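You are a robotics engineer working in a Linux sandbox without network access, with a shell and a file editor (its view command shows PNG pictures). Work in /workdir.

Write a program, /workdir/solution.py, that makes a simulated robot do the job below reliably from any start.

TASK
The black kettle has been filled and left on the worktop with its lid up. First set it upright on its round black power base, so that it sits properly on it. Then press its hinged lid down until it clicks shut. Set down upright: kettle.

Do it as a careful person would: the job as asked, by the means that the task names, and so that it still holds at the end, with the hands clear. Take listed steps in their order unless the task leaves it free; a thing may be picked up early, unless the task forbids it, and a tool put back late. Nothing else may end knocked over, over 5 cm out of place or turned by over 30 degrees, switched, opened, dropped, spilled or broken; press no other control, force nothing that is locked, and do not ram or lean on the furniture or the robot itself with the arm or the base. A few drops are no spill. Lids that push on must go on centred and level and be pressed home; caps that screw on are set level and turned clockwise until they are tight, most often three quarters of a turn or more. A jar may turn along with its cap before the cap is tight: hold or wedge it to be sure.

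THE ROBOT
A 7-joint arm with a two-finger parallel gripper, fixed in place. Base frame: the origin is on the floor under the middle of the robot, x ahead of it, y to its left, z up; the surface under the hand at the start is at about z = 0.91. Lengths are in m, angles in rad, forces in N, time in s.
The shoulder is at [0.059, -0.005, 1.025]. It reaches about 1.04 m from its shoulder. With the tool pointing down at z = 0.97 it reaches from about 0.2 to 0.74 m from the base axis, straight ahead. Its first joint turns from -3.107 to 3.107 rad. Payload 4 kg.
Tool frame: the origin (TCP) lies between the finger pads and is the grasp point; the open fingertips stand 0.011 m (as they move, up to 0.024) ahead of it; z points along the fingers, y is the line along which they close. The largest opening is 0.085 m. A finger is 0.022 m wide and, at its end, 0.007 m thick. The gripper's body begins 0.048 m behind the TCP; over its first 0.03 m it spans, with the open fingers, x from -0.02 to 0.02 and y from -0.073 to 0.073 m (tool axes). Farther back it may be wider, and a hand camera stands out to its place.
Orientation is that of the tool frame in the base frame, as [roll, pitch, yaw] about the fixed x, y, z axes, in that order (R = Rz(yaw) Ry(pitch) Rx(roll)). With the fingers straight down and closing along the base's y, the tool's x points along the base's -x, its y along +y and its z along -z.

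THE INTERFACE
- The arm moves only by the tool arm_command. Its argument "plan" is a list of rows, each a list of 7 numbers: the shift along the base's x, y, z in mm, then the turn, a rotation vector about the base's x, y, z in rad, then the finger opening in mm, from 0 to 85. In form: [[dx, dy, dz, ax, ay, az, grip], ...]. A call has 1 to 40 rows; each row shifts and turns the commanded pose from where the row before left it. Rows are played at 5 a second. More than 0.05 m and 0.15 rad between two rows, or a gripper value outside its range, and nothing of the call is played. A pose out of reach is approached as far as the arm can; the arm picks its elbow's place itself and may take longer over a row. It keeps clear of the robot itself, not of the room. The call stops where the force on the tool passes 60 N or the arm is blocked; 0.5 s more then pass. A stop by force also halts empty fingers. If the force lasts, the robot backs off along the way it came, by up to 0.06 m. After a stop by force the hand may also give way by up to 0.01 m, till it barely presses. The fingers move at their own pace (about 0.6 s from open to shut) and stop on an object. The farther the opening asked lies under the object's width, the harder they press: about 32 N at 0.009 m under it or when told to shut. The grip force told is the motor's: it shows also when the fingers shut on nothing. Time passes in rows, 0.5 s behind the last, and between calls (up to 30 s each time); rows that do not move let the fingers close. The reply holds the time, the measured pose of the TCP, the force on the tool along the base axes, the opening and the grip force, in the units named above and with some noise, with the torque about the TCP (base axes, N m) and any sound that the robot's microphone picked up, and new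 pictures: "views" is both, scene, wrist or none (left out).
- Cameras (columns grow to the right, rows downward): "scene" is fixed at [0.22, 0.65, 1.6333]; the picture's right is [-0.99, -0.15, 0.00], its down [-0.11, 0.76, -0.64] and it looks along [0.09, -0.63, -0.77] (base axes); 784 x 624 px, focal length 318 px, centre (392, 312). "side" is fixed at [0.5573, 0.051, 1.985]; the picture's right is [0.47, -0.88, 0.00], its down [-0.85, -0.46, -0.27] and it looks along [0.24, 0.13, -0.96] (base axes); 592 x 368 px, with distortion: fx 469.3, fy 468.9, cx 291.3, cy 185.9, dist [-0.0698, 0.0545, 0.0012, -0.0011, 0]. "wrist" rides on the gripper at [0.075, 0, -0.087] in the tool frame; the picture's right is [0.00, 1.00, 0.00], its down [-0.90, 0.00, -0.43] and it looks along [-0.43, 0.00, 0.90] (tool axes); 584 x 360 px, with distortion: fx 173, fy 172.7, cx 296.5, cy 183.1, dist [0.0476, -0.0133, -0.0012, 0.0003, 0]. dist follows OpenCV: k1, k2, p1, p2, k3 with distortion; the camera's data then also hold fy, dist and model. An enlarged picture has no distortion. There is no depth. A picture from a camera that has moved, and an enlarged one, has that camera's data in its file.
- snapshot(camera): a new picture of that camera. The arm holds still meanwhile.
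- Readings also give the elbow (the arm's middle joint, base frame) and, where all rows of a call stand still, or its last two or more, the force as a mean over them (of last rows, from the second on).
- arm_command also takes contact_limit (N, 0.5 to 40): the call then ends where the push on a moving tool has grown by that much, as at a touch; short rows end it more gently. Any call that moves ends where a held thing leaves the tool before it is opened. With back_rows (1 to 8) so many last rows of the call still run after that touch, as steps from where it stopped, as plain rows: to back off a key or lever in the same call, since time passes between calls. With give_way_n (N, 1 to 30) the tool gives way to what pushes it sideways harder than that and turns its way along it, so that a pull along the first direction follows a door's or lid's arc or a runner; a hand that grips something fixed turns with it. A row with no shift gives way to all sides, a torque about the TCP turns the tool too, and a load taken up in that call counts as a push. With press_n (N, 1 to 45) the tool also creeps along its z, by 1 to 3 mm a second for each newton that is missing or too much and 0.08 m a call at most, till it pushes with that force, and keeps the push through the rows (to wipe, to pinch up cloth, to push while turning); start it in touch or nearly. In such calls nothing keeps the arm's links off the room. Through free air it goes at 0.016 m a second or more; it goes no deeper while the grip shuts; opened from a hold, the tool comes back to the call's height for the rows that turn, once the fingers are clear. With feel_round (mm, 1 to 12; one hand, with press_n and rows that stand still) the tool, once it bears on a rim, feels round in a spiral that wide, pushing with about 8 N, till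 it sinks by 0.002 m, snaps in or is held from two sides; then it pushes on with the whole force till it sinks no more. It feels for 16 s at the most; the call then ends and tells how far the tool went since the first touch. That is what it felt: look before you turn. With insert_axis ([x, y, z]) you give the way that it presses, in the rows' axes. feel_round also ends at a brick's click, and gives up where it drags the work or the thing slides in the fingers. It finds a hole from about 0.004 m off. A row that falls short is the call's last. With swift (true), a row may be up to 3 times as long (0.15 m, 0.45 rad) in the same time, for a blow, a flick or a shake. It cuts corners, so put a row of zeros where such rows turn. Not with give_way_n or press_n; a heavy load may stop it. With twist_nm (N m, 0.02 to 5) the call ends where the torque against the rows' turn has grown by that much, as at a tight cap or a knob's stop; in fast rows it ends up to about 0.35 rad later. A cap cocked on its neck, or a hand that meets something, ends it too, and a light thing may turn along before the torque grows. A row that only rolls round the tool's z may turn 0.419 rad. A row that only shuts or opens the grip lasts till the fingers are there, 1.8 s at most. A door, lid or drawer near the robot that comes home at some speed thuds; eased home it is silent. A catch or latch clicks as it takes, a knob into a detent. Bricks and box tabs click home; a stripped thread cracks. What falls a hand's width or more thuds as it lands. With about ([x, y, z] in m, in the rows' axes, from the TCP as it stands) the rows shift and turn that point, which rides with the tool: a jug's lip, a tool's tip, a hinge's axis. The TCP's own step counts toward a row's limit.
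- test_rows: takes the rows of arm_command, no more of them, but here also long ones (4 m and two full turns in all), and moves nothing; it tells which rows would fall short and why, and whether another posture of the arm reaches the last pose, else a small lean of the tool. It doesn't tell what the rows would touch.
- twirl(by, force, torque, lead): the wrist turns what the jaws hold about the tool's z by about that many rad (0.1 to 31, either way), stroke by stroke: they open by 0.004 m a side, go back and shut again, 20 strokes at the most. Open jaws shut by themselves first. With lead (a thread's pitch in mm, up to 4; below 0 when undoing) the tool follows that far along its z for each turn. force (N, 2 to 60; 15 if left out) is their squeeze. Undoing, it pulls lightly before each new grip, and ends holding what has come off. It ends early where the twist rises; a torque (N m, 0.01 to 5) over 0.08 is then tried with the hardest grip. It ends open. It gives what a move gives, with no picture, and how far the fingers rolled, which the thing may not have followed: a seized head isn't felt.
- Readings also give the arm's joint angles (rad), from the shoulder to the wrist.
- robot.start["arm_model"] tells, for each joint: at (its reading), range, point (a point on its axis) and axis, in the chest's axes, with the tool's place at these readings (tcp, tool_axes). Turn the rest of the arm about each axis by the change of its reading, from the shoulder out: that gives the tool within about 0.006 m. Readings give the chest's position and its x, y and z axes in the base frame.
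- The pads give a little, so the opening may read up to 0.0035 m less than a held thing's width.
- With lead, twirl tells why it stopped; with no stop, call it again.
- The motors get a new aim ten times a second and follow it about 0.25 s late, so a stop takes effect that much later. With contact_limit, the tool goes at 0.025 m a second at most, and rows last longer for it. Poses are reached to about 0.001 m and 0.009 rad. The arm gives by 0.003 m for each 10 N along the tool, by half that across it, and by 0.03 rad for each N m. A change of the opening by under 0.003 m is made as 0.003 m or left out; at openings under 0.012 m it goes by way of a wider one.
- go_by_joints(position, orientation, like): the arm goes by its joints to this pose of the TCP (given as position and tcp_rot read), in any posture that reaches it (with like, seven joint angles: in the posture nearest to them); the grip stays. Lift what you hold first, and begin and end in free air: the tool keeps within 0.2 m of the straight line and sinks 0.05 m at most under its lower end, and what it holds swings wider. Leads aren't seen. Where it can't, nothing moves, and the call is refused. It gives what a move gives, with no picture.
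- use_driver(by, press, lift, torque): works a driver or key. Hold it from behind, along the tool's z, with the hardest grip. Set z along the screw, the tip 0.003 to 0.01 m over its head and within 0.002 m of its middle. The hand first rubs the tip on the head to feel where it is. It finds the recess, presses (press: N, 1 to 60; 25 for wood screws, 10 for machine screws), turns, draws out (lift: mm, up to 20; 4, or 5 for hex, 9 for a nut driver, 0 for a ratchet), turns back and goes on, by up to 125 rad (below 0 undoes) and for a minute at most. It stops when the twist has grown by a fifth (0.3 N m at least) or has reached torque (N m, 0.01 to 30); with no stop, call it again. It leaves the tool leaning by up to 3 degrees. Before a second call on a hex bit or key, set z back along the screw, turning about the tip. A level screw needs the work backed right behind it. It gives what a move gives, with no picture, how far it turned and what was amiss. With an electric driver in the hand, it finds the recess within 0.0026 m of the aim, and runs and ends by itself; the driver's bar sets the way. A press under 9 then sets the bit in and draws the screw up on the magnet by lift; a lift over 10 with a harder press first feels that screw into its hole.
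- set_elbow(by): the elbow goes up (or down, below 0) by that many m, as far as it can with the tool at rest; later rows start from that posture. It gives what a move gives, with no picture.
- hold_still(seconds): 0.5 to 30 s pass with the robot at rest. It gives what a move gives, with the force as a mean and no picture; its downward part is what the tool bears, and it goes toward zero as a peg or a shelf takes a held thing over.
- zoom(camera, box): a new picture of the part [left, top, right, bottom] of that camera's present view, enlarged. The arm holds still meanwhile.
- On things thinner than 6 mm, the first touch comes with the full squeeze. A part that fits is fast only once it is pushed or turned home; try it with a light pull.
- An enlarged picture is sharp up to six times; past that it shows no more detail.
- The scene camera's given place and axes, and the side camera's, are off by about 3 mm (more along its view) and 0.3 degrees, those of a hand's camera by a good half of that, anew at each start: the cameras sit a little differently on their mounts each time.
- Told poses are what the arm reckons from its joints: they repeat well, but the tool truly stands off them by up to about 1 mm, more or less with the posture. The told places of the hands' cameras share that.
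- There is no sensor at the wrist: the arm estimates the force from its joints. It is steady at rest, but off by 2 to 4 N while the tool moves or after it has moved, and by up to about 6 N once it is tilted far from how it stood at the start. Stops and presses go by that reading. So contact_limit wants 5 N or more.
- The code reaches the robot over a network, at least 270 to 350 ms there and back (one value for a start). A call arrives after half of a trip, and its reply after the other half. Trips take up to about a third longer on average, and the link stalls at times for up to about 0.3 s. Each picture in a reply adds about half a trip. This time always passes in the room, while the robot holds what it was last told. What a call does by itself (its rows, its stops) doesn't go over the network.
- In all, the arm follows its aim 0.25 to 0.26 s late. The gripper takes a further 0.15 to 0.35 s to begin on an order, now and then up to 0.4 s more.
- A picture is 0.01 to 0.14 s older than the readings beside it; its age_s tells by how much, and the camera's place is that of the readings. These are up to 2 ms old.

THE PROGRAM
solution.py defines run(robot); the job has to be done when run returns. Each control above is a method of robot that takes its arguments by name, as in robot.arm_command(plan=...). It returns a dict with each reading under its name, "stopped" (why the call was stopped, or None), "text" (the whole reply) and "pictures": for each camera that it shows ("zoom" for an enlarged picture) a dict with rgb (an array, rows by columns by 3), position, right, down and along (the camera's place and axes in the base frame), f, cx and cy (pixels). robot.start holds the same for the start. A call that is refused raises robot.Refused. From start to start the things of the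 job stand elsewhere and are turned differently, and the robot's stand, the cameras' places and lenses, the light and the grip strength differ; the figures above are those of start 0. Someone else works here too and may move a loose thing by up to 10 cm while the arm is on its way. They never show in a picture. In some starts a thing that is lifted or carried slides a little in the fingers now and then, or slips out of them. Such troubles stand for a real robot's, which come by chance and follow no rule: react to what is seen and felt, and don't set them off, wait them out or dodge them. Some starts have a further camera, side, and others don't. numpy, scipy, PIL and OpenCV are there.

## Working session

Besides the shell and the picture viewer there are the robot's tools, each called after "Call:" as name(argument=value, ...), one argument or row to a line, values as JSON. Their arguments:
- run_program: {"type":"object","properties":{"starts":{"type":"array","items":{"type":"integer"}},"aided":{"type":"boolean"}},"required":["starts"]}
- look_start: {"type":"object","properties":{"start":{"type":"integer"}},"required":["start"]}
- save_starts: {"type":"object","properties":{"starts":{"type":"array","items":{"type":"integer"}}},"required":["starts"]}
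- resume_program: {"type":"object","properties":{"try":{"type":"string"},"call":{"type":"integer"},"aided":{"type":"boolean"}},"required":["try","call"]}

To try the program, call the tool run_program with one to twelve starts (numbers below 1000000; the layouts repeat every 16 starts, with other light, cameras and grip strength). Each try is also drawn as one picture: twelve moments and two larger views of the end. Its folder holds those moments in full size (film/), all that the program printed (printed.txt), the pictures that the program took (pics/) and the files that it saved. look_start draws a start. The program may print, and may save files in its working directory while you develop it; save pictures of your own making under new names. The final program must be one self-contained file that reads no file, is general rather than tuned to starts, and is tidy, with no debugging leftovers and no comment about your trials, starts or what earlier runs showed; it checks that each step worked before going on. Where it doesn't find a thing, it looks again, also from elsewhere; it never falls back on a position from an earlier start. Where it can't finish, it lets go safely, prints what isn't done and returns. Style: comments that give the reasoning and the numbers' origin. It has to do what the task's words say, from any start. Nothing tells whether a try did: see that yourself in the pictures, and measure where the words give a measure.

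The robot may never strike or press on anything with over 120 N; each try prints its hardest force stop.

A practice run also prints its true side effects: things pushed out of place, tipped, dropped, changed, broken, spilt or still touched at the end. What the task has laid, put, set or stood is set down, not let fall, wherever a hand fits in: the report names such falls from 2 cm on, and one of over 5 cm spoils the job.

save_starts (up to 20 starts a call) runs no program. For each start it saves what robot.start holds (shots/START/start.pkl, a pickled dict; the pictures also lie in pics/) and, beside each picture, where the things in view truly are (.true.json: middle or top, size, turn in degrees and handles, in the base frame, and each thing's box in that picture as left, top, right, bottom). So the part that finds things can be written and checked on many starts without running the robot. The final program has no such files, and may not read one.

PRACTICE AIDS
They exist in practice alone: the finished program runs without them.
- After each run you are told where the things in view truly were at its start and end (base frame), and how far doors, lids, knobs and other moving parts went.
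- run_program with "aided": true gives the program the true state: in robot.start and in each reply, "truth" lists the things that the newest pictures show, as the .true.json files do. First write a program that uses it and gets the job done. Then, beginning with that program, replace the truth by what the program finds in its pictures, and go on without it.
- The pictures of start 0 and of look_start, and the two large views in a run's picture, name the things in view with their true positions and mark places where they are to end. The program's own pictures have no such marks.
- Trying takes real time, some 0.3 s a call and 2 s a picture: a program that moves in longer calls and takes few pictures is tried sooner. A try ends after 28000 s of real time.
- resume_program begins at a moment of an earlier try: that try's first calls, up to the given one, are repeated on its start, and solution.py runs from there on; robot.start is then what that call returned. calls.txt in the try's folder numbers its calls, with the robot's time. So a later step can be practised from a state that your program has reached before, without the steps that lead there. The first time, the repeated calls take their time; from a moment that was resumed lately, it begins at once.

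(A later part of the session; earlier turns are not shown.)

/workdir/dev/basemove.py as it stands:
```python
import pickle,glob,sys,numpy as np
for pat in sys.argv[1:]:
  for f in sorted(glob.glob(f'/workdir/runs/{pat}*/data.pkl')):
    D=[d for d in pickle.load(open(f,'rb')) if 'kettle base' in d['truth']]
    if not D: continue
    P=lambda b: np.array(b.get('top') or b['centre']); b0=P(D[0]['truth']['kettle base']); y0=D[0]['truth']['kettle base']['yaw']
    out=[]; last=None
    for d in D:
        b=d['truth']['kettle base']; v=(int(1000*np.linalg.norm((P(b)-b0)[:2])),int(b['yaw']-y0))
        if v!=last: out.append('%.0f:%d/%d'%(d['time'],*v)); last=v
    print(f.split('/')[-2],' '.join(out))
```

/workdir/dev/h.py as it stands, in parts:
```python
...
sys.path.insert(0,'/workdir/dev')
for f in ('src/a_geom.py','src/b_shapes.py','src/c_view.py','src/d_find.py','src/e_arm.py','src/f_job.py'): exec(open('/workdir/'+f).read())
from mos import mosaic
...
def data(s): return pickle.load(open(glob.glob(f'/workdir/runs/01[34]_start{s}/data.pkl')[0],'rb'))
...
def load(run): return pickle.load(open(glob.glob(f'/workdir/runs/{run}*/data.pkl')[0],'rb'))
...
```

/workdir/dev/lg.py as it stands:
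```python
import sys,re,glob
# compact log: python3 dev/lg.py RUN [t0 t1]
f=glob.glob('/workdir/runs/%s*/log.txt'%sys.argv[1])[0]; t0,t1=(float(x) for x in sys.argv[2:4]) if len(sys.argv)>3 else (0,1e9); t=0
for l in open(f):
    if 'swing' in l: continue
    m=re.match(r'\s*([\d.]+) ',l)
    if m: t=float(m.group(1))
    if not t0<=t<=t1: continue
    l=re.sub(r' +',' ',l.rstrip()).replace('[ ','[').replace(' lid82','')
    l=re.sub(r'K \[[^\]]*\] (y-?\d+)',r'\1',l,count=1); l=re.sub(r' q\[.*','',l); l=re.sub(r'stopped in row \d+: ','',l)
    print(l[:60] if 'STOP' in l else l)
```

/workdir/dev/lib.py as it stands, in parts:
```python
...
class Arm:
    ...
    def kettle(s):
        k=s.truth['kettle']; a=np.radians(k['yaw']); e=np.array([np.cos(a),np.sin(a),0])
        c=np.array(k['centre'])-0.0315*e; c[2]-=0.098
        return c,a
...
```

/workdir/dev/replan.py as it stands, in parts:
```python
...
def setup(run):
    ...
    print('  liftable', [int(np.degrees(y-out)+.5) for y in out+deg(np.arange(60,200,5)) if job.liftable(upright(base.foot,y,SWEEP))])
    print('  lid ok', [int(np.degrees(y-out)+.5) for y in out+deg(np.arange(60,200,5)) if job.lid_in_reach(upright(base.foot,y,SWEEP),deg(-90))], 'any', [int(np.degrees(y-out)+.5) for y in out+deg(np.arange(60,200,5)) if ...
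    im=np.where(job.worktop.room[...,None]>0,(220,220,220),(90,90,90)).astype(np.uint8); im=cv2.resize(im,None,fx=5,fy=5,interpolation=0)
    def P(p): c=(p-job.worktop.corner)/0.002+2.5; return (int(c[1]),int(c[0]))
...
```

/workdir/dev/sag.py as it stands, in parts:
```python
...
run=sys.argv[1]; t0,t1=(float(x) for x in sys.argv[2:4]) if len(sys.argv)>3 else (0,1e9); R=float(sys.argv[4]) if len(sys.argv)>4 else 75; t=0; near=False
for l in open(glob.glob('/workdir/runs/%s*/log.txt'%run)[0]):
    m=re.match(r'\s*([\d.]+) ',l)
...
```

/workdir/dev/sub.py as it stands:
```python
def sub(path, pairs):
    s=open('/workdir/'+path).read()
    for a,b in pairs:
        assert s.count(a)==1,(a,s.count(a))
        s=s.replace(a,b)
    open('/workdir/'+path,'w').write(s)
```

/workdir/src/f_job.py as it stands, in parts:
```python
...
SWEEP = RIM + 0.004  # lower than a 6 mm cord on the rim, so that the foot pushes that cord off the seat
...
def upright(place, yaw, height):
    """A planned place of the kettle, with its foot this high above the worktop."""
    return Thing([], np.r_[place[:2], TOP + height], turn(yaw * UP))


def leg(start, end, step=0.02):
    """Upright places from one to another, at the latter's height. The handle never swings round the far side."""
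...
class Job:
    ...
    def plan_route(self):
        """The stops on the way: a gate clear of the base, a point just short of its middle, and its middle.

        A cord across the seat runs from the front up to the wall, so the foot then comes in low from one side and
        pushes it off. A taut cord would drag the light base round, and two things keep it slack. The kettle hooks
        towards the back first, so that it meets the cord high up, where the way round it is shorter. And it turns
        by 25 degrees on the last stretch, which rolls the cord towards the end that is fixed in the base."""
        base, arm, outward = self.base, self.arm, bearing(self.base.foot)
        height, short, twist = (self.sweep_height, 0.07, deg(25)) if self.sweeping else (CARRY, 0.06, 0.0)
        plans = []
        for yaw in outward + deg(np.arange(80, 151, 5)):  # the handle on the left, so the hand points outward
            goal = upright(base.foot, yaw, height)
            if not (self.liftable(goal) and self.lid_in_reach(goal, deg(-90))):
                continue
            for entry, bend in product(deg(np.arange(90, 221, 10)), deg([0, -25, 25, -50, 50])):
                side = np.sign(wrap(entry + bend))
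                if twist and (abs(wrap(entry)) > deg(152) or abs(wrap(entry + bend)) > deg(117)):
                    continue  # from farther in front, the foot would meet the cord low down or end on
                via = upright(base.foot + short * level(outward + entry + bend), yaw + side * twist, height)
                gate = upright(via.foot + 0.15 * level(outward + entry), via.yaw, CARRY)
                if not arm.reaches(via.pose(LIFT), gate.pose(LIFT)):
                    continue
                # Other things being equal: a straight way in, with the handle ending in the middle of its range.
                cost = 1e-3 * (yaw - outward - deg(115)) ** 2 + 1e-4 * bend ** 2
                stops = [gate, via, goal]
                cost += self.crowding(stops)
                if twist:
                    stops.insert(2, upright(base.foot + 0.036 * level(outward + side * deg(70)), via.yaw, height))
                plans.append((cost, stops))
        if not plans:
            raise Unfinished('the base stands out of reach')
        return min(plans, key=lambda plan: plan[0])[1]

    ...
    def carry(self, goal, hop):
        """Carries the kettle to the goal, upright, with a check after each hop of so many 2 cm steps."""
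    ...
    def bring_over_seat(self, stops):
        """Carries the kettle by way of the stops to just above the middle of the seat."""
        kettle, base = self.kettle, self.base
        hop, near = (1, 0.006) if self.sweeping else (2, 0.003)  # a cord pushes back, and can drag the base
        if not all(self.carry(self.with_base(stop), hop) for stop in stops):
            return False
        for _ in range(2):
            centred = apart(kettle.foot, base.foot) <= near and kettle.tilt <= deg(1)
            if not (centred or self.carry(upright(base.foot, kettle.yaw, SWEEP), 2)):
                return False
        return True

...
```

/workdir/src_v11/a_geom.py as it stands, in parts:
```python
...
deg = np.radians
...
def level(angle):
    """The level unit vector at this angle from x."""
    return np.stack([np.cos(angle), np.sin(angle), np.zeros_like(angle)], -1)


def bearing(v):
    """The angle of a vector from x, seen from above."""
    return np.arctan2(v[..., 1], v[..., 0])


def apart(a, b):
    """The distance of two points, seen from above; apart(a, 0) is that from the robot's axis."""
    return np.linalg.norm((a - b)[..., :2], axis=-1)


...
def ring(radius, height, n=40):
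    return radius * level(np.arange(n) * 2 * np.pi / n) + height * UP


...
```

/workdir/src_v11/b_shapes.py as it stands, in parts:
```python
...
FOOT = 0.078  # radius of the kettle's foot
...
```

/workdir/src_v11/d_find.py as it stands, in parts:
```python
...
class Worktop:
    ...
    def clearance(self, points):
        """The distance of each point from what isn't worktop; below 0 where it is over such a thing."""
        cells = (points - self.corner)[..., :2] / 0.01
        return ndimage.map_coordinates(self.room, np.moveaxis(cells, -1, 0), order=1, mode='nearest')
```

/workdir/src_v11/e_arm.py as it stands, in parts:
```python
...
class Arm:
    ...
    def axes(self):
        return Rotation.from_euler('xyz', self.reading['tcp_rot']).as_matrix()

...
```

```bash
cd /workdir; python3 dev/lg.py 075_start333 100 720 | grep -v "find\|kettle y\|ready" | cut -c1-165 | awk '/elbow/ && !/dz -?0.0[0-1]? /&& !/dz -?0.00/ {print; next} /elbow/{next} {print}' | awk '{ if ($2=="hold") { match($0,/T k-b\[-?[0-9]+ -?[0-9]+/); s=substr($0,RSTART+6,RLENGTH-6); split(s,a," "); if (a[1]*a[1]+a[2]*a[2]>60*60) next } print }' | head -50
```

```text
108.1 hold y135 ln[-0.3 0.8] s0.50 B s0.43 k-b[-3 56 27] | eK[4 1 -4] ey1.6 eB[3 0] T k-b[-3 54 31] ln[-0.4 0.9] by52 n58 | F[-1 0 -9] g43.2/21
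111.5 hold y134 ln[-0.1 0.5] s0.51 B s0.42 k-b[7 40 29] | eK[-1 -2 -2] ey-1.1 eB[3 0] T k-b[11 42 31] ln[0.1 0.5] by52 n50 | F[1 1 -10] g43.2/21
115.7 hold y138 ln[-0.2 -0.7] s0.54 B s0.35 k-b[22 31 27] | eK[-2 -2 -2] ey0.1 eB[3 0] T k-b[27 33 29] ln[0.1 0.5] by52 n40 | F[0 2 -11] g43.2/21
119.2 hold y133 ln[0.8 0.9] s0.53 B s0.29 k-b[23 27 30] | eK[-7 -7 -1] ey-2.1 eB[3 0] T k-b[32 35 31] ln[0.9 3.2] by52 n46 | F[0 2 -9] g43.2/21
123.4 hold y125 ln[-0. -0.] s0.28 B s0.29 k-b[11 17 26] | eK[-24 -19 -4] ey-9.8 eB[3 0] T k-b[39 36 30] ln[1.4 5.1] by52 n46 | F[-2 3 -10] g42.9/19
126.9 hold y131 ln[1.6 1.2] s0.52 B s0.42 k-b[32 24 27] | eK[0 -2 -2] ey-0.3 eB[3 0] T k-b[35 26 29] ln[1.6 1.5] by52 n69 | F[-2 3 -8] g41.9/17
 STOP the held thing left the tool; the commanded pose is no
 STOP the held thing left the tool; the commanded pose is no
138.1 down y141 ln[0.7 0.2] s0.39 B s0.41 k-b[34 49 41] | eK[9 -3 18] ey-1.5 eB[3 0] T k-b[28 53 23] ln[0.1 -0.8] by53 | F[-1 -2 2] g40.3/2
161.2 base y142 ln[0. -0.1] s0.53 B s0.47 k-b[28 54 23] | eK[0 -1 1] ey-0.1 eB[2 -1] T k-b[29 54 23] ln[-0.1 0.1] by53 | F[-1 -4 -1] g48.8/0
161.2 route [-101.0, 190.0, 135.0] [-13.0, 68.0, 135.0] [20.0, 29.0, 135.0] 1.0 0.0
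 STOP the arm was blocked; the commanded pose is now the mea
 STOP the force on the tool changed by as much as was asked;
232.3 down y140 ln[0.4 -0.4] s0.50 B s0.53 k-b[-99 196 -2] | eK[3 5 -4] ey3.2 eB[6 0] T k-b[-96 191 2] ln[1.6 -0.1] by53 | F[-1 0 -4] g41.6/22
253.8 base y138 ln[-0. 0.] s0.44 B s0.57 k-b[-95 193 0] | eK[6 1 0] ey1.6 eB[2 -2] T k-b[-99 190 0] ln[-0.1 -0.2] by53 | F[-1 -2 1] g45.9/0
253.8 route [-101.0, 190.0, 125.0] [-13.0, 68.0, 125.0] [20.0, 29.0, 125.0] 1.0 0.0
 elbow -0.025 [-0.9 0.8 -1.1 1.7 0.1 0.2 1.3] [-0.9 0.9 -1.3 1.7 0.9 0.2 0.6] dz -0.032 tcp [0. 0.4 -0.1] 299.7
 elbow 0.029 [-0.9 1. -1.3 1.6 0.9 0.3 0.7] [-0.9 1. -1.3 1.6 0.7 0.3 0.8] dz 0.013 tcp [0.1 0.6 0.3] 312.3
 elbow 0.03 [-0.9 1. -1.3 1.5 0.7 0.3 0.9] [-0.9 1. -1.3 1.5 0.6 0.3 1. ] dz 0.011 tcp [0.1 0.3 0.3] 317.9
 elbow 0.027 [-0.9 1. -1.3 1.4 0.6 0.4 1. ] [-0.9 1. -1.2 1.4 0.4 0.4 1.1] dz 0.018 tcp [0.1 0.3 0.5] 329.4
340.4 hold y124 ln[-0.1 -0.6] s0.52 B s0.48 k-b[-6 55 29] | eK[-3 -3 2] ey-1.6 eB[5 -1] T k-b[3 56 27] ln[0.2 -0. ] by53 n66 | F[0 0 -10] g42.9/20
346.5 hold y125 ln[0. -0.6] s0.52 B s0.38 k-b[7 40 27] | eK[-4 -4 2] ey-1.8 eB[5 -1] T k-b[15 43 25] ln[0.1 0.3] by53 n56 | F[0 1 -10] g42.9/21
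351.9 hold y126 ln[0.1 -0. ] s0.50 B s0.35 k-b[20 30 27] | eK[-2 -3 2] ey-0.8 eB[5 -1] T k-b[27 31 25] ln[0.2 0.6] by53 n47 | F[-2 1 -9] g42.9/21
357.7 hold y123 ln[-0.2 0.6] s0.51 B s0.33 k-b[22 28 25] | eK[-1 -1 0] ey0.4 eB[5 -1] T k-b[28 27 25] ln[0.1 1.7] by53 n53 | F[0 1 -9] g42.9/21
363.6 hold y115 ln[0.6 1.6] s0.51 B s0.42 k-b[14 14 30] | eK[-5 -4 2] ey-1.9 eB[7 0] T k-b[26 18 27] ln[0.4 2.8] by53 n68 | F[1 0 -10] g42.9/21
367.4 hold y110 ln[0.1 1.2] s0.48 B s0.36 k-b[9 9 26] | eK[-6 -4 3] ey-2.0 eB[10 2] T k-b[25 15 23] ln[-0. 2.8] by53 n69 | F[-1 0 -12] g42.9/22
 elbow -0.036 [-0.7 0.9 -0.8 1.2 0.4 0.3 0.8] [-0.8 1. -1.2 1.2 1.1 0.4 0.4] dz -0.046 tcp [-0.2 0.2 1. ] 371.0
373.8 hold y108 ln[-0.3 3.5] s0.48 B s0.41 k-b[17 5 26] | eK[-3 1 1] ey-1.0 eB[8 1] T k-b[28 5 25] ln[1.2 4. ] by53 n70 | F[0 2 -11] g42.9/20
 elbow -0.03 [-0.6 0.9 -0.9 1.3 1.1 0.3 0. ] [-0.7 1. -1.2 1.3 1.4 0.5 -0.1] dz -0.038 tcp [0.2 -0.1 0.9] 376.8
379.2 hold y110 ln[1. -0.1] s0.48 B s0.41 k-b[5 1 27] | eK[-6 -2 2] ey-2.0 eB[6 0] T k-b[16 3 25] ln[1.5 1.1] by55 n69 | F[1 0 -12] g42.9/21
 STOP the force on the tool changed by as much as was asked;
383.4 down y109 ln[2.2 1. ] s0.48 B s0.41 k-b[7 -1 22] | eK[-12 -4 -1] ey-3.7 eB[6 1] T k-b[24 4 22] ln[3.7 3.5] by55 | F[-2 0 -6] g42.2/17
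411.4 base y112 ln[1.8 3.6] s0.49 B s0.45 k-b[20 4 20] | eK[0 0 -2] ey-0.9 eB[4 -1] T k-b[23 3 22] ln[2.4 3.5] by55 | F[-2 -2 -2] g48.8/0
411.4 route [-101.0, 190.0, 135.0] [-13.0, 68.0, 135.0] [20.0, 29.0, 135.0] 1.0 0.0
449.3 hold y112 ln[1.6 2.6] s0.43 B s0.26 k-b[18 5 22] | eK[-3 0 0] ey-0.5 eB[4 -1] T k-b[25 4 22] ln[3.6 3.5] by55 n55 | F[-1 1 -7] g42.9/21
453.1 hold y115 ln[1.5 0.9] s0.48 B s0.32 k-b[6 2 29] | eK[-6 -5 1] ey-2.1 eB[4 -1] T k-b[16 7 28] ln[1.4 2.5] by57 n58 | F[0 1 -10] g43.2/22
456.1 hold y117 ln[0.5 0.8] s0.49 B s0.54 k-b[-18 4 28] | eK[-6 -6 2] ey-2.2 eB[28 7] T k-b[16 17 26] ln[0. 2.5] by63 n60 | F[-1 0 -10] g43.2/23
 STOP the force on the tool changed by as much as was asked;
460.1 down y117 ln[0.6 1.2] s0.49 B s0.54 k-b[-18 4 21] | eK[-12 -5 -3] ey-3.3 eB[27 7] T k-b[21 16 24] ln[2.3 4.6] by63 | F[0 0 -5] g42.2/18
485.9 base y120 ln[-1.3 3.2] s0.51 B s0.46 k-b[16 21 20] | eK[-2 -1 -1] ey-1.5 eB[2 -2] T k-b[19 20 21] ln[-0.8 3.3] by64 | F[-1 -4 0] g48.8/0
485.9 route [-98.0, 191.0, 130.0] [-12.0, 68.0, 130.0] [20.0, 29.0, 130.0] 1.0 0.0
 REFUSED go_by_joints it found no way there; nothing moved [0.88, -0.16, 1.34] [-0.65, 0.72, -0.57, 1.11, 1.15, -0.45, -0.07]
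525.5 hold y120 ln[-1. 4.] s0.40 B s0.29 k-b[17 22 21] | eK[-1 0 0] ey-0.4 eB[2 -2] T k-b[21 20 21] ln[0.2 4.4] by64 n53 | F[0 1 -5] g42.9/20
528.9 hold y120 ln[0.9 -0.2] s0.48 B s0.36 k-b[17 21 24] | eK[-2 -3 1] ey-0.7 eB[2 -2] T k-b[21 22 23] ln[0.7 0.9] by64 n63 | F[-1 0 -5] g42.9/20
532.5 hold y128 ln[0.6 2.1] s0.52 B s0.25 k-b[18 11 22] | eK[-5 -6 1] ey-2.2 eB[2 -2] T k-b[25 16 22] ln[0.5 4. ] by65 n55 | F[1 3 -5] g42.9/20
536.4 hold y132 ln[0.1 1.7] s0.51 B s0.34 k-b[5 13 22] | eK[-4 -6 2] ey-2.0 eB[5 -8] T k-b[15 11 20] ln[-0.2 3.3] by69 n57 | F[0 3 -5] g41.9/18
 STOP the held thing left the tool; the commanded pose is no
543.4 down y131 ln[2.5 2.3] s0.51 B s0.34 k-b[9 9 14] | eK[-2 3 -8] ey-0.9 eB[5 -8] T k-b[16 -2 22] ln[5. -0.1] by71 | F[2 -4 6] g39.3/2
569.9 base y128 ln[0. 0.3] s0.51 B s0.43 k-b[0 4 15] | eK[2 -2 -1] ey-0.4 eB[7 -8] T k-b[6 -2 16] ln[0.2 -0. ] by71 | F[-1 -3 -2] g46.9/0
596.9 pushed y128 ln[0. 0.3] s0.57 B s0.43 k-b[-2 5 16] | eK[0 -1 0] ey-0.8 eB[7 -8] T k-b[6 -2 16] ln[0.1 -0. ] by71 lid3 | F[0 -2 4] g0.0/31
```

```bash
cd /workdir; python3 dev/lg.py 075_start317 118 175 | grep -v "find\|elbow" | cut -c1-165; echo; python3 dev/lg.py 075_start125 122 170 | grep -v "find\|elbow" | cut -c1-165; grep -n "^IN_SEAT\|^RIM\|^FOOT\|^OVERLAP\|^FOUND\|^CHANCE\|IN_SEAT =\|FOUND =\|FOUND,\|HELD =\|NUDGED =\|NARROW" src/[a-d]*.py; python3 - <<'E'
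import pickle,numpy as np
D=pickle.load(open('/workdir/runs/075_start221/data.pkl','rb'))
last=None
for d in D:
    for k,v in d['truth'].items():
        if k.startswith(('stew','pan lid')) and v['centre'][0]>0.6:
            s=(k,tuple(v['centre']),v['yaw'])
            if k=='stew pan' or True:
                key=s
                if last is None: last={}
                if last.get(k)!=key: print('%.0f'%d['time'],key); last[k]=key
E
```

```text
118.9 hold y131 ln[0.4 -0.6] s0.54 B s0.23 k-b[20 28 27] | eK[2 1 -1] ey1.0 eB[2 4] T k-b[21 32 28] ln[0.1 0.1] by52 n44 | F[1 4 -14] g44.5/21
122.6 hold y127 ln[0.1 1.1] s0.51 B s0.29 k-b[20 24 28] | eK[0 -1 0] ey0.6 eB[2 4] T k-b[23 29 28] ln[-0.2 2.2] by52 n48 | F[1 2 -14] g44.5/21
126.5 hold y122 ln[0.4 1.6] s0.48 B s0.35 k-b[15 16 27] | eK[-2 -3 0] ey-0.6 eB[6 7] T k-b[23 26 27] ln[-0. 2.8] by52 n59 | F[1 2 -11] g44.5/21
132.5 hold y116 ln[0.3 2.3] s0.48 B s0.45 k-b[13 11 28] | eK[-6 -2 1] ey-1.6 eB[5 5] T k-b[23 18 27] ln[0.4 3.6] by52 n66 | F[2 4 -13] g44.5/21
139.6 hold y112 ln[0.3 3.4] s0.48 B s0.47 k-b[17 7 27] | eK[-2 1 0] ey-0.6 eB[4 4] T k-b[23 10 28] ln[0.6 3.3] by52 n66 | F[1 5 -13] g43.9/20
145.5 hold y115 ln[0.1 -0. ] s0.51 B s0.48 k-b[7 4 26] | eK[-4 1 -1] ey-0.9 eB[3 3] T k-b[14 7 27] ln[0.7 0.4] by53 n65 | F[1 4 -13] g43.9/21
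148.4 hold y117 ln[0.1 0.1] s0.47 B s0.40 k-b[6 6 27] | eK[-3 0 -1] ey-1.0 eB[3 3] T k-b[12 9 28] ln[0.6 0.4] by56 n65 | F[1 6 -13] g43.9/21
 STOP the force on the tool changed by as much as was asked;
152.2 down y117 ln[1.6 1. ] s0.47 B s0.40 k-b[7 3 20] | eK[-6 -1 -2] ey-2.6 eB[3 3] T k-b[16 7 22] ln[2.5 1.2] by56 | F[0 2 -9] g43.6/18
170.7 kettle y115 ln[-0.5 0.1] s0.45 B s0.40 k-b[1 4 15] | eK[-2 3 -1] ey-0.9 eB[-4 4] T k-b[-1 6 16] ln[0.1 0.2] by62 | F[-1 3 1] g46.4/0

123.9 hold y132 ln[0.3 1.4] s0.52 B s0.67 k-b[19 27 27] | eK[-3 -7 -3] ey-1.8 eB[2 -1] T k-b[23 32 30] ln[-0.2 2.8] by52 n45 | F[-1 2 -12] g44.5/22
127.8 hold y127 ln[0.6 2. ] s0.49 B s0.62 k-b[18 21 28] | eK[-6 -9 -2] ey-2.6 eB[1 -1] T k-b[26 28 30] ln[-0. 4.3] by52 n48 | F[0 0 -12] g44.5/22
133.8 hold y120 ln[0.4 1.5] s0.38 B s0.58 k-b[13 10 26] | eK[-12 -13 -3] ey-5.2 eB[2 -1] T k-b[27 22 29] ln[-0. 4.5] by52 n52 | F[0 0 -14] g44.0/21
140.9 hold y122 ln[-0.9 -0.4] s0.53 B s0.62 k-b[20 12 21] | eK[-2 -4 -6] ey-1.0 eB[1 -2] T k-b[23 14 27] ln[-0.8 0.6] by52 n50 | F[-2 0 -12] g44.0/18
144.6 hold y130 ln[1.2 -1.1] s0.35 B s0.67 k-b[15 10 10] | eK[11 -3 -19] ey-0.3 eB[2 -1] T k-b[6 12 29] ln[-1.3 -3.8] by56 n47 | F[-1 0 -11] g43.5/17
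 STOP the force on the tool changed by as much as was asked;
148.8 down y130 ln[3.1 -0.6] s0.35 B s0.67 k-b[15 6 3] | eK[15 4 -21] ey0.4 eB[-1 5] T k-b[-1 6 24] ln[2.2 -6. ] by61 | F[-1 -1 -8] g41.3/15
165.6 kettle y135 ln[0.5 -0.2] s0.55 B s0.67 k-b[1 10 19] | eK[1 1 3] ey0.8 eB[-1 -4] T k-b[-1 5 16] ln[-0.1 0.1] by67 | F[-2 0 0] g46.0/0
src/b_shapes.py:8:FOOT = 0.078  # radius of the kettle's foot
src/b_shapes.py:14:RIM, SEAT = 0.023, 0.017  # the base is a shallow dish: heights of its rim and of its floor
src/b_shapes.py:15:IN_SEAT = 0.011  # the foot has 6 mm of play in the seat, and the rim's slope guides it in from 5 mm farther off
src/b_shapes.py:16:OVERLAP = 0.17  # with their middles nearer than this, the foot reaches over the base (radius 0.09)
src/c_view.py:10:HELD = (0.002, 0.002, 0.008, 0.05, 0.05, 0.15)  # in the fingers it can slide down the bar, lean, and swing about it
src/c_view.py:12:NUDGED = (0.008, 0.008, *LYING[2:])  # the base, whose place was known a moment ago
src/c_view.py:17:NARROW = (0.008, 0.006, 0.005, 0.004, 0.003, 0.003)
src/c_view.py:21:FOUND, CHANCE = 0.3, 0.2
src/d_find.py:65:    skews = fit([kettle], [RAISED], views, [base], NARROW)
13 ('pan lid', (0.643, -0.325, 1.031), -135.0)
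24 ('stew pan', (0.643, -0.325, 0.964), -135.0)
405 ('stew pan', (0.645, -0.324, 0.964), -135.0)
421 ('pan lid', (0.648, -0.322, 1.031), -137.0)
```

```bash
cd /workdir; cat src/c_view.py | sed -n 75,175p; sed -n 1,40p src/d_find.py
```

```text
    for index, thing in enumerate(things):
        for part in thing.placed():
            part = part[view.depth(part) > 0.01]
            if len(part) < 4:
                continue
            pixels = view.project(part)
            a = cv2.convexHull(pixels.astype(np.float32), returnPoints=False)[:, 0]
            b = np.roll(a, -1)
            normal = unit((pixels[b] - pixels[a]) @ [[0, -1], [1, 0]] + 1e-9)
            hulls.append((normal, (normal * pixels[a]).sum(1)))
            length = np.linalg.norm(pixels[b] - pixels[a], axis=1) * view.depth(part[a]) / view.f
            ends = np.r_[0, np.cumsum(length)]
            at = np.arange(spacing / 2, ends[-1], spacing)
            edge = np.searchsorted(ends, at) - 1
            share = ((at - ends[edge]) / length[edge])[:, None]
            found.append(np.column_stack([part[a[edge]] * (1 - share) + part[b[edge]] * share,
                                          normal[edge], np.full(len(edge), index)]))
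    if not found:
        return np.zeros((0, 3)), np.zeros((0, 2)), np.zeros(0, int)
    found = np.vstack(found)
    points, normals = found[:, :3], found[:, 3:5]
    # Black on black shows no edge: a point counts only if 2 mm beyond it lies neither another part nor the robot.
    outside = view.project(points) + normals * (0.002 * view.f / view.depth(points))[:, None]
    keep = np.isfinite(view.sample(outside))
    for normal, offset in hulls:
        keep &= (outside @ normal.T - offset).max(1) > 0
    return points[keep], normals[keep], found[keep, 5].astype(int)


def find_edges(view, points, normals, reach):
    """How far along its normal the picture's edge lies from each point, and how clear that edge is (0 to 1)."""
    scale = view.f / view.depth(points)
    steps = np.linspace(-reach, reach, 25)
    half = np.maximum(1.0, scale * max(0.0008, reach / 10))[:, None, None] * normals[:, None]
    along = (0.0015 * scale)[:, None, None] * (normals @ [[0, 1], [-1, 0]])[:, None]
    line = view.project(points)[:, None] + (scale[:, None] * steps)[..., None] * normals[:, None]
    rise = sum(view.sample(line + half + k * along) - view.sample(line - half + k * along) for k in (-1, 0, 1)) / 3
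    rise = np.nan_to_num(np.maximum(rise, -0.4 * rise))  # a fall counts less: it needs a gleam or a darker background
    peak = (rise[:, 1:-1] >= rise[:, :-2]) & (rise[:, 1:-1] > rise[:, 2:])
    best = 1 + (peak * rise[:, 1:-1] * np.exp(-(steps[1:-1] / reach) ** 2)).argmax(1)  # near peaks are preferred
    before, at, after = (rise[np.arange(len(best)), best + k] for k in (-1, 0, 1))
    vertex = np.clip(0.5 * (after - before) / (2 * at - before - after + 1e-6), -0.5, 0.5)  # of the parabola
    clarity = np.clip((at - 0.04) / 0.2, 0, 1)  # a step of 4 % is mere grain, one of a quarter a sure edge
    return steps[best] + (steps[1] - steps[0]) * vertex, peak.any(1) * clarity


def edge_equations(view, things, others, reach):
    """For each outline point: how six moves of each thing and two of the camera shift it; then the shift it needs,
    its edge's clarity, whose point it is and its height."""
    points, normals, owner = outline(view, [*things, *others])
    points, normals, owner = (a[owner < len(things)] for a in (points, normals, owner))
    slope = ((view.project(points) - view.centre) * normals).sum(1) / view.f
    outward = np.column_stack([normals, -slope]) @ view.axes
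    levers = [np.cross(points - thing.foot - thing.axes @ thing.pivot, outward) for thing in things]
    by_things = np.hstack([(owner == i)[:, None] * np.hstack([outward, lever]) for i, lever in enumerate(levers)])
    by_camera = normals * view.depth(points)[:, None]
    return by_things, by_camera, *find_edges(view, points, normals, reach), owner, points[:, 2]


def fit(things, slack, views, others=(), reaches=WIDE):
    """Moves the things until their outlines lie on edges in all views, and sets their support. The others only hide
    them. Each camera's line of sight may give way by its mount's error; how far it did is returned."""
    if not views:
        return np.zeros((1, 2))
    n = 6 * len(things)
    sigma = np.r_[np.ravel(slack), np.repeat([view.mount_error for view in views], 2)]
    moved = np.zeros(len(sigma))
    for reach in reaches:
        equations = []
        for view, skew in zip(views, moved[n:].reshape(-1, 2)):
            centre, view.centre = view.centre, view.centre + view.f * skew
            equations.append(edge_equations(view, things, others, reach))
            view.centre = centre
        by_things, by_camera, *rest = zip(*equations)
        rows = np.hstack([np.vstack(by_things), block_diag(*by_camera)])
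        errors, clarity, owners, heights = map(np.concatenate, rest)
        # Least squares, reweighted so that stray edges drop out. Neighbouring points err alike, so each is trusted
        # to 3 mm only.
        step = np.zeros(len(sigma))
        for width in (reach, reach / 2, reach / 3, reach / 3):
            weighted = rows.T * clarity / (1 + ((errors - rows @ step) / width) ** 2) ** 2 / 0.003 ** 2
            step = np.linalg.solve(weighted @ rows + np.diag(sigma ** -2.0), weighted @ errors - moved / sigma ** 2)
        moved += step
        for thing, (shift, spin) in zip(things, step[:n].reshape(-1, 2, 3)):
            pivot = thing.foot + thing.axes @ thing.pivot + shift
            thing.axes = turn(spin) @ thing.axes
            thing.foot = pivot - thing.axes @ thing.pivot
    agree = clarity * np.exp(-((errors - rows @ step) / 0.0015) ** 2)  # 1.5 mm: how true the shapes are
    for i, thing in enumerate(things):
        own = owners == i
        top = own & (heights > thing.foot[2] + 0.235)  # 1 cm above the knob of a shut lid
        thing.seen = own.sum()
        thing.support = agree[own].sum() / (own.sum() + 10)  # the added counts keep a few points from proving much
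        thing.top_support = agree[top].sum() / (top.sum() + 3)
    return moved[n:].reshape(-1, 2)


def best_fit(guesses, slack, views, others=(), **how):
    for guess in guesses:
        fit([guess], [slack], views, others, **how)
    return max(guesses, key=lambda guess: guess.support)


# ----------------------------------------------------------------------------------------------------------------------
# Finding the kettle, its base, the cord and the free worktop
# ----------------------------------------------------------------------------------------------------------------------

def contrast(view, inside, outside):
    """The step in tone between pairs of points, capped so that a whole outline outweighs a few strong edges."""
    rise = view.sample(view.project(outside)) - view.sample(view.project(inside))
    return np.nan_to_num(np.clip(rise, -0.3, 0.4)) * (view.depth(inside) > 0.02)


def likely_places(views, profile, grid, count):
    """The places on the grid where a dark, round thing shows best. The profile lists points of its outline as
    degrees from the side that faces the camera, radius and height."""
    angle, radius, height = np.array(profile, float).T
    places, score = grid[..., None, :], np.zeros(grid.shape[:2])
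    for view in views:
        outward = level(bearing(view.eye - places) + deg(angle))
        edge = places + radius[:, None] * outward + height[:, None] * UP
        sight = unit(view.eye - edge)
        across = 0.011 * unit(outward - sight * (outward * sight).sum(-1, keepdims=True))  # just over a grid step
        score += contrast(view, edge - across, edge + across).mean(-1)
    peaks = np.argwhere(score == ndimage.maximum_filter(score, 7))
    return grid[tuple(peaks[np.argsort(-score[tuple(peaks.T)])[:count]].T)]


def best_match(views, candidates, shifts, width):
    """The candidate whose outline, at the best of the shifts, has most contrast over this width to either side."""
    scores = []
    for thing in candidates:
        score = np.zeros(len(shifts))
        for view in views:
            points, normals, _ = outline(view, [thing], 1.7 * width)
            moved, across = points + shifts[:, None], width * normals @ view.axes[:2]
            score += contrast(view, moved - across, moved + across).sum(1) / (len(points) + 10)
        thing.foot = thing.foot + shifts[score.argmax()]
        scores.append(score.max())
    return candidates[np.argmax(scores)]
```

```bash
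cd /workdir; cp -r src src_v12y; python3 - <<'E'
exec(open('dev/sub.py').read())
sub('src/f_job.py',[("0.07, deg(25)) if","0.07, deg(18)) if"),
("""        pushes it off. A taut cord would drag the light base round, and two things keep it slack. The kettle hooks
        towards the back first, so that it meets the cord high up, where the way round it is shorter. And it turns
        by 25 degrees on the last stretch, which rolls the cord towards the end that is fixed in the base.\"\"\"
""","""        pushes it off. A taut cord would drag the light base round, and two things keep it slack. The kettle hooks
        towards the back first, so that it meets the cord high up, where the way round it is shorter. And meanwhile
        it turns by 18 degrees, which rolls 25 mm of the cord towards the end that is fixed in the base.\"\"\"
"""),
("""0.036 * level(outward + side * deg(70)), via.yaw, height))""","""0.034 * level(outward + side * deg(75)), yaw, height))"""),
("""        for _ in range(2):
            centred""","""        for _ in range(3):
            centred"""),
])
sub('dev/replan.py',[("deg([-90,-105,-120,-135]))][-1:]\n","deg([-90,-105,-120,-135]))][-1:])\n")])
E
sh dev/build.sh; cd dev; python3 replan.py 073_start333 073_start317 075_start221 075_start125 073_start318 2>&1 | grep -v liftable | cut -c1-200
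```

```text
073_start333 [[-100, 190, 128], [-13, 68, 128], [16, 29, 110], [0, 0, 110]] out -14
  lid ok [65, 70, 75, 80, 85, 90, 95, 100, 105, 110, 115, 120, 125] any [170]
073_start317 [[-101, 190, 129], [-13, 68, 129], [16, 29, 111], [0, 0, 111]] out -14
  lid ok [65, 70, 75, 80, 85, 90, 95, 100, 105, 110, 115, 120, 125] any [170]
075_start221 [[-101, 189, 129], [-13, 68, 129], [16, 29, 111], [0, 0, 111]] out -14
  lid ok [65, 70, 75, 80, 85, 90, 95, 100, 105, 110, 115, 120, 125] any [170]
075_start125 [[-101, 189, 129], [-13, 68, 129], [16, 29, 111], [0, 0, 111]] out -14
  lid ok [65, 70, 75, 80, 85, 90, 95, 100, 105, 110, 115, 120, 125] any [170]
073_start318 [[-113, 183, 147], [-17, 67, 147], [14, 30, 129], [0, 0, 129]] out -10
  lid ok [60, 65, 70, 75, 80, 85, 90, 95, 100, 105, 110, 115, 120, 125, 130, 135, 140] any [185]
```

Call:
run_program(
  starts=[333,317,221,125],
  aided=true,
)

```text
start 333: the program ran to its end; ended at 326 s after 172 calls; force stops 0; side effects: kettle base cord was pushed out of place; picture: runs/076_start333/film.png
truly, at the start (base frame, m): kettle middle [0.68, 0.1, 1.008], turned 157.0 degrees; kettle base top [0.887, -0.221, 0.927], turned 52.0 degrees; kettle lid middle [0.659, 0.108, 1.166], turned to 81.9 degrees (shut 0.0, open 82.0); hob power key middle [0.367, -0.063, 0.916], slid to -0.0 (shut 0.0, open 0.002); hob minus key middle [0.339, -0.091, 0.916], slid to -0.0 (shut 0.0, open 0.002); hob plus key middle [0.31, -0.12, 0.916], slid to -0.0 (shut 0.0, open 0.002); hob one zone key middle [0.268, -0.162, 0.916], slid to -0.0 (shut 0.0, open 0.002); pan lid middle [0.438, -0.269, 1.021], turned -135.0 degrees; hob two zone key middle [0.24, -0.19, 0.916], slid to -0.0 (shut 0.0, open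 0.002); hob three zone key middle [0.211, -0.218, 0.916], slid to -0.0 (shut 0.0, open 0.002); saucepan middle [0.422, -0.322, 0.967], turned -107.0 degrees; hob four zone key middle [0.183, -0.247, 0.916], slid to -0.0 (shut 0.0, open 0.002); kettle switch middle [0.695, 0.198, 0.932], turned to -0.0 degrees (shut 0.0, open 14.0); pan lid middle [0.643, -0.325, 1.031], turned -135.0 degrees
truly, at the end (base frame, m): kettle middle [0.872, -0.219, 1.024], turned 132.0 degrees; kettle lid middle [0.89, -0.241, 1.125], turned to -0.0 degrees (shut 0.0, open 82.0); pan lid middle [0.643, -0.325, 1.031], turned -135.0 degrees; pan lid middle [0.438, -0.269, 1.021], turned -135.0 degrees
truly, parts that move: kettle lid turns from 0 (shut) to 82 (open) degrees: 81.9 at the start, -0 to 82 on the way, -0 at the end; hob power key slides from 0 (shut) to 2 (open) mm: -0 at the start, -0 to -0 on the way, -0 at the end; hob minus key slides from 0 (shut) to 2 (open) mm: -0 at the start, -0 to -0 on the way, -0 at the end; hob plus key slides from 0 (shut) to 2 (open) mm: -0 at the start, -0 to -0 on the way, -0 at the end; hob one zone key slides from 0 (shut) to 2 (open) mm: -0 at the start, -0 to -0 on the way, -0 at the end; hob two zone key slides from 0 (shut) to 2 (open) mm: -0 at the start, -0 to -0 on the way, -0 at the end; hob three zone key slides from 0 (shut) to 2 (open) mm: -0 at the start, -0 to -0 on the way, -0 at the end; hob four zone key slides from 0 (shut) to 2 (open) mm: -0 at the start, -0 to -0 on the way, -0 at the end
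Done: the kettle sits on its base, and its lid has clicked shut.

start 317: the program ran to its end; ended at 401 s after 219 calls; force stops 0; side effects: none; picture: runs/076_start317/film.png
truly, at the start (base frame, m): kettle middle [0.68, 0.1, 1.008], turned 157.0 degrees; kettle base top [0.887, -0.221, 0.927], turned 52.0 degrees; kettle lid middle [0.659, 0.108, 1.166], turned to 81.9 degrees (shut 0.0, open 82.0); hob power key middle [0.367, -0.063, 0.916], slid to -0.0 (shut 0.0, open 0.002); hob minus key middle [0.339, -0.091, 0.916], slid to -0.0 (shut 0.0, open 0.002); hob plus key middle [0.31, -0.12, 0.916], slid to -0.0 (shut 0.0, open 0.002); hob one zone key middle [0.268, -0.162, 0.916], slid to -0.0 (shut 0.0, open 0.002); pan lid middle [0.438, -0.269, 1.021], turned -135.0 degrees; hob two zone key middle [0.24, -0.19, 0.916], slid to -0.0 (shut 0.0, open 0.002); hob three zone key middle [0.211, -0.218, 0.916], slid to -0.0 (shut 0.0, open 0.002); saucepan middle [0.422, -0.322, 0.967], turned -107.0 degrees; hob four zone key middle [0.183, -0.247, 0.916], slid to -0.0 (shut 0.0, open 0.002); kettle switch middle [0.695, 0.198, 0.932], turned to -0.0 degrees (shut 0.0, open 14.0); pan lid middle [0.643, -0.325, 1.031], turned -135.0 degrees
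truly, at the end (base frame, m): kettle middle [0.887, -0.216, 1.024], turned 108.0 degrees; kettle lid middle [0.895, -0.242, 1.125], turned to -0.0 degrees (shut 0.0, open 82.0); pan lid middle [0.643, -0.325, 1.031], turned -135.0 degrees; pan lid middle [0.438, -0.269, 1.021], turned -135.0 degrees
truly, parts that move: kettle lid turns from 0 (shut) to 82 (open) degrees: 81.9 at the start, -0 to 81.9 on the way, -0 at the end; hob power key slides from 0 (shut) to 2 (open) mm: -0 at the start, -0 to -0 on the way, -0 at the end; hob minus key slides from 0 (shut) to 2 (open) mm: -0 at the start, -0 to -0 on the way, -0 at the end; hob plus key slides from 0 (shut) to 2 (open) mm: -0 at the start, -0 to -0 on the way, -0 at the end; hob one zone key slides from 0 (shut) to 2 (open) mm: -0 at the start, -0 to -0 on the way, -0 at the end; hob two zone key slides from 0 (shut) to 2 (open) mm: -0 at the start, -0 to -0 on the way, -0 at the end; hob three zone key slides from 0 (shut) to 2 (open) mm: -0 at the start, -0 to -0 on the way, -0 at the end; hob four zone key slides from 0 (shut) to 2 (open) mm: -0 at the start, -0 to -0 on the way, -0 at the end
Done: the kettle sits on its base, and its lid has clicked shut.

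start 221: the program ran to its end; ended at 268 s after 136 calls; force stops 0; side effects: none; picture: runs/076_start221/film.png
truly, at the start (base frame, m): kettle middle [0.68, 0.1, 1.008], turned 157.0 degrees; kettle base top [0.887, -0.221, 0.927], turned 52.0 degrees; kettle lid middle [0.659, 0.108, 1.166], turned to 81.9 degrees (shut 0.0, open 82.0); hob power key middle [0.367, -0.063, 0.916], slid to -0.0 (shut 0.0, open 0.002); hob minus key middle [0.339, -0.091, 0.916], slid to -0.0 (shut 0.0, open 0.002); pan lid middle [0.438, -0.269, 1.021], turned -135.0 degrees; hob plus key middle [0.31, -0.12, 0.916], slid to -0.0 (shut 0.0, open 0.002); kettle switch middle [0.695, 0.198, 0.932], turned to -0.0 degrees (shut 0.0, open 14.0); saucepan middle [0.422, -0.322, 0.967], turned -107.0 degrees; pan lid middle [0.643, -0.325, 1.031], turned -135.0 degrees; stew pan middle [0.643, -0.325, 0.964], turned -135.0 degrees; kettle cord middle [0.868, -0.204, 1.018]
truly, at the end (base frame, m): kettle middle [0.875, -0.219, 1.024], turned 129.0 degrees; kettle base top [0.892, -0.248, 0.927], turned 77.0 degrees; kettle lid middle [0.892, -0.242, 1.125], turned to -0.0 degrees (shut 0.0, open 82.0); pan lid middle [0.643, -0.325, 1.031], turned -135.0 degrees; pan lid middle [0.438, -0.269, 1.021], turned -135.0 degrees
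truly, parts that move: kettle lid turns from 0 (shut) to 82 (open) degrees: 81.9 at the start, -0 to 81.9 on the way, -0 at the end; hob power key slides from 0 (shut) to 2 (open) mm: -0 at the start, -0 to -0 on the way, -0 at the end; hob minus key slides from 0 (shut) to 2 (open) mm: -0 at the start, -0 to -0 on the way, -0 at the end; hob plus key slides from 0 (shut) to 2 (open) mm: -0 at the start, -0 to -0 on the way, -0 at the end; kettle switch turns from 0 (shut) to 14 (open) degrees: -0 at the start, -0 to -0 on the way, 0 at the end; kettle socket switch turns from 0 (shut) to 16 (open) degrees: 16 at the start, 16 to 16 on the way, 16 at the end; toaster browning dial turns from 0 (shut) to 250 (open) degrees: 100 at the start, 100 to 100 on the way, 100 at the end; dryer water tank slides from 0 (shut) to 260 (open) mm: 0 at the start, 0 to 0 on the way, 0 at the end
Done: the kettle sits on its base, and its lid has clicked shut.

start 125: the program ran to its end; ended at 248 s after 132 calls; force stops 0; side effects: none; picture: runs/076_start125/film.png
truly, at the start (base frame, m): kettle middle [0.68, 0.1, 1.008], turned 157.0 degrees; kettle base top [0.887, -0.221, 0.927], turned 52.0 degrees; kettle lid middle [0.659, 0.108, 1.166], turned to 81.9 degrees (shut 0.0, open 82.0); hob power key middle [0.367, -0.063, 0.916], slid to -0.0 (shut 0.0, open 0.002); hob minus key middle [0.339, -0.091, 0.916], slid to -0.0 (shut 0.0, open 0.002); hob plus key middle [0.31, -0.12, 0.916], slid to -0.0 (shut 0.0, open 0.002); hob one zone key middle [0.268, -0.162, 0.916], slid to -0.0 (shut 0.0, open 0.002); pan lid middle [0.438, -0.269, 1.021], turned -135.0 degrees; hob two zone key middle [0.24, -0.19, 0.916], slid to -0.0 (shut 0.0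, open 0.002); hob three zone key middle [0.211, -0.218, 0.916], slid to -0.0 (shut 0.0, open 0.002); saucepan middle [0.422, -0.322, 0.967], turned -107.0 degrees; dryer dial middle [0.371, -0.043, 0.762], turned to 0.0 degrees (shut 0.0, open 300.0); hob four zone key middle [0.183, -0.247, 0.916], slid to -0.0 (shut 0.0, open 0.002); kettle switch middle [0.695, 0.198, 0.932], turned to -0.0 degrees (shut 0.0, open 14.0); pan lid middle [0.643, -0.325, 1.031], turned -135.0 degrees
truly, at the end (base frame, m): kettle middle [0.871, -0.219, 1.024], turned 130.0 degrees; kettle base top [0.892, -0.248, 0.927], turned 76.0 degrees; kettle lid middle [0.889, -0.241, 1.125], turned to -0.0 degrees (shut 0.0, open 82.0); pan lid middle [0.643, -0.325, 1.031], turned -135.0 degrees; pan lid middle [0.438, -0.269, 1.021], turned -135.0 degrees
truly, parts that move: kettle lid turns from 0 (shut) to 82 (open) degrees: 81.9 at the start, -0 to 81.9 on the way, -0 at the end; hob power key slides from 0 (shut) to 2 (open) mm: -0 at the start, -0 to -0 on the way, -0 at the end; hob minus key slides from 0 (shut) to 2 (open) mm: -0 at the start, -0 to -0 on the way, -0 at the end; hob plus key slides from 0 (shut) to 2 (open) mm: -0 at the start, -0 to -0 on the way, -0 at the end; hob one zone key slides from 0 (shut) to 2 (open) mm: -0 at the start, -0 to -0 on the way, -0 at the end; hob two zone key slides from 0 (shut) to 2 (open) mm: -0 at the start, -0 to -0 on the way, -0 at the end; hob three zone key slides from 0 (shut) to 2 (open) mm: -0 at the start, -0 to -0 on the way, -0 at the end; dryer dial turns from 0 (shut) to 300 (open) degrees: 0 at the start, 0 to 0 on the way, 0 at the end
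Done: the kettle sits on its base, and its lid has clicked shut.
```

```bash
cd /workdir; cp final_v4.py solution.py; python3 dev/basemove.py 076; cat > dev/near.py <<'E'
import sys,re,subprocess
# true path of the kettle near the seat: python3 dev/near.py RUN...
import glob
for pat in sys.argv[1:]:
  for f in sorted(glob.glob('/workdir/runs/%s*/log.txt'%pat)):
    out=[]
    for l in open(f):
        l=re.sub(r' +',' ',l).replace('[ ','[')
        if 'left the tool' in l: out.append('LEFT')
        if 'blocked' in l: out.append('BLOCKED')
        if 'REFUSED' in l: out.append('REF')
        m=re.match(r' ?([\d.]+) (hold|down|base|lost|pushed) .*? y(-?\d+) .*T k-b\[(-?\d+) (-?\d+) (-?\d+) ?\] ln\[(\S+) (\S+?) ?\] by(-?\d+)',l)
        if m:
            t,tag,y,a,b,c,rx,ry,by=m.groups()
            if int(a)**2+int(b)**2<62**2: out.append('%s(%s,%s,%s y%s l%.0f b%s)'%('' if tag=='hold' else tag+'@%.0f'%float(t),a,b,c,y,float(ry),by))
    print(f.split('/')[-2],' '.join(out[:26]),'\n')
E
python3 dev/near.py 076
```

```text
076_start125 13:0/0 141:15/12 144:24/19 148:28/23 152:28/24 236:27/24
076_start221 13:0/0 154:17/13 158:28/22 163:28/23 193:27/25
076_start317 13:0/0 132:13/10 136:20/16 299:23/17 302:27/23 311:28/24 334:28/25
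076_start333 12:0/0 146:3/3 149:15/11 153:25/19 156:28/28 178:28/29 235:28/30 240:28/31 260:28/30
076_start125 (-7,58,32 y123 l0 b52) (5,44,31 y117 l0 b52) (16,31,33 y112 l1 b52) (14,19,34 y114 l1 b52) (8,21,32 y115 l1 b64) (4,17,33 y119 l0 b71) (2,12,31 y124 l-2 b75) (-6,6,25 y131 l-7 b76) down@156(2,6,23 y131 l-6 b76) base@183(0,6,16 y130 l-0 b76) pushed@211(0,6,16 y130 l-0 b76) base@246(-1,5,16 y129 l-0 b76) 

076_start221 (-5,54,27 y124 l-0 b52) (5,41,27 y117 l-0 b52) (16,28,28 y111 l-0 b52) (13,16,29 y112 l1 b52) (12,18,30 y115 l2 b65) (11,13,30 y118 l1 b74) (10,6,28 y123 l-1 b75) (8,3,29 y127 l-1 b75) down@173(6,1,21 y127 l-4 b76) LEFT base@203(3,5,16 y128 l0 b77) pushed@232(3,5,16 y128 l0 b77) base@265(3,5,16 y128 l0 b77) 

076_start317 (-4,57,28 y123 l-1 b52) (6,44,28 y116 l-0 b52) (15,30,28 y111 l-0 b52) (17,19,29 y112 l1 b52) (15,20,28 y115 l2 b62) (21,14,27 y114 l-0 b68) (-6,56,34 y117 l-2 b68) (5,43,35 y110 l-2 b68) (12,28,34 y103 l-1 b68) (11,17,33 y104 l0 b69) (13,13,31 y107 l1 b75) (14,7,25 y109 l0 b75) (12,6,27 y110 l1 b76) down@316(8,2,18 y110 l0 b77) base@343(5,3,16 y107 l0 b77) REF REF pushed@366(5,3,16 y108 l0 b77) base@399(5,3,16 y107 l0 b77) 

076_start333 (1,58,29 y121 l1 b52) (13,46,27 y116 l1 b52) (20,32,27 y108 l0 b52) (22,22,26 y114 l1 b52) (22,16,28 y116 l3 b55) (16,22,27 y120 l3 b63) (7,16,28 y122 l2 b71) (12,11,27 y123 l2 b80) down@160(16,7,20 y123 l3 b81) base@187(16,7,20 y125 l3 b81) REF (16,7,21 y122 l3 b81) (17,8,20 y130 l3 b81) (18,9,20 y128 l2 b82) BLOCKED (10,12,20 y133 l3 b83) down@243(4,5,16 y133 l0 b82) base@270(2,7,16 y132 l0 b82) REF REF pushed@290(2,7,16 y132 l0 b82) base@324(2,7,16 y132 l0 b82) 
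```

```bash
cd /workdir; cp src_v12y/f_job.py src/f_job.py; python3 - <<'E'
exec(open('dev/sub.py').read())
sub('src/f_job.py',[
("""        for yaw in outward + deg(np.arange(80, 151, 5)):  # the handle on the left, so the hand points outward
""","""        # The handle is on the left, so that the hand points outward. Before the twist, the spout has to point 40
        # degrees to the right already, or it would catch the cord where that hangs from its plug.
        for yaw in outward + deg(np.arange(80, 116 if twist else 151, 5)):
"""),
("""        hop, near = (1, 0.006) if self.sweeping else (2, 0.003)  # a cord pushes back, and can drag the base
""","""        # A cord pushes back, so that the kettle goes only about two thirds of each step, and it can drag the base.
        hop, near, gain = (1, 0.005, 1.35) if self.sweeping else (2, 0.003, 1.0)
"""),
("""        for _ in range(2):
            centred = apart(kettle.foot, base.foot) <= near and kettle.tilt <= deg(1)
            if not (centred or self.carry(upright(base.foot, kettle.yaw, SWEEP), 2)):
""","""        for _ in range(3):
            centred = apart(kettle.foot, base.foot) <= near and kettle.tilt <= deg(1)
            goal = upright(kettle.foot + gain * (base.foot - kettle.foot), kettle.yaw, SWEEP)
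            if not (centred or self.carry(goal, 2)):
"""),
])
E
sh dev/build.sh; cd dev; ls ../runs | grep -E "start(306|322|334|318|210|222)$" | tr '\n' ' '; cat > clr.py <<'E'
from replan import *
import replan
for run in sys.argv[1:]:
    job=setup(run); base=job.base; st=job.plan_route()
    way=[p for a,b in zip([job.kettle,*st],st) for p in leg(a,b,0.02)]
    extent=np.vstack([ring(FOOT,0,16),0.125*level(deg(-60)),[(0.137,0,0),(0.16,-0.02,0),(0.18,0.06,0),(0.16,0.12,0)]])
    room=job.worktop.clearance(np.array([p.foot+extent@p.axes.T for p in way]))
    print(run,job.sweeping,[np.r_[(k.foot-base.foot)[:2]*1000,np.degrees(k.yaw)].astype(int).tolist() for k in st],'out %.0f'%np.degrees(bearing(base.foot)),'foot',(1000*room[:,:16].min()).round(),'switch/handle/hand',(1000*room[:,16:].min(0)).round())
E
python3 clr.py 073_start333 075_start221 073_start318 $(ls ../runs | grep -E "start(306|2|18|34|50|66|82|98|114)$" | while read r; do [ -f ../runs/$r/data.pkl ] && echo $r; done | tail -2)
```

```text
052_start210 053_start222 058_start306 059_start318 061_start306 065_start306 065_start318 068_start322 069_start334 073_start318 073_start333 True [[-100, 190, 125], [-13, 68, 125], [20, 29, 125], [0, 0, 100]] out -14 foot -40.0 switch/handle/hand [-66.  27.  20.  89.  38.]
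075_start221 True [[-101, 189, 126], [-13, 68, 126], [20, 29, 126], [0, 0, 101]] out -14 foot 10.0 switch/handle/hand [-7. 81. 55. 88. 37.]
073_start318 True [[-113, 183, 129], [-17, 67, 129], [18, 31, 129], [0, 0, 104]] out -10 foot -21.0 switch/handle/hand [-37.  86.  81. 152.  92.]
061_start306 True [[-51, 209, 131], [4, 69, 131], [17, 31, 131], [0, 0, 106]] out -8 foot 19.0 switch/handle/hand [ 16. 119. 106. 106.  45.]
065_start306 True [[-51, 209, 131], [4, 69, 131], [17, 31, 131], [0, 0, 106]] out -8 foot 19.0 switch/handle/hand [ 16. 119. 107. 106.  45.]
```

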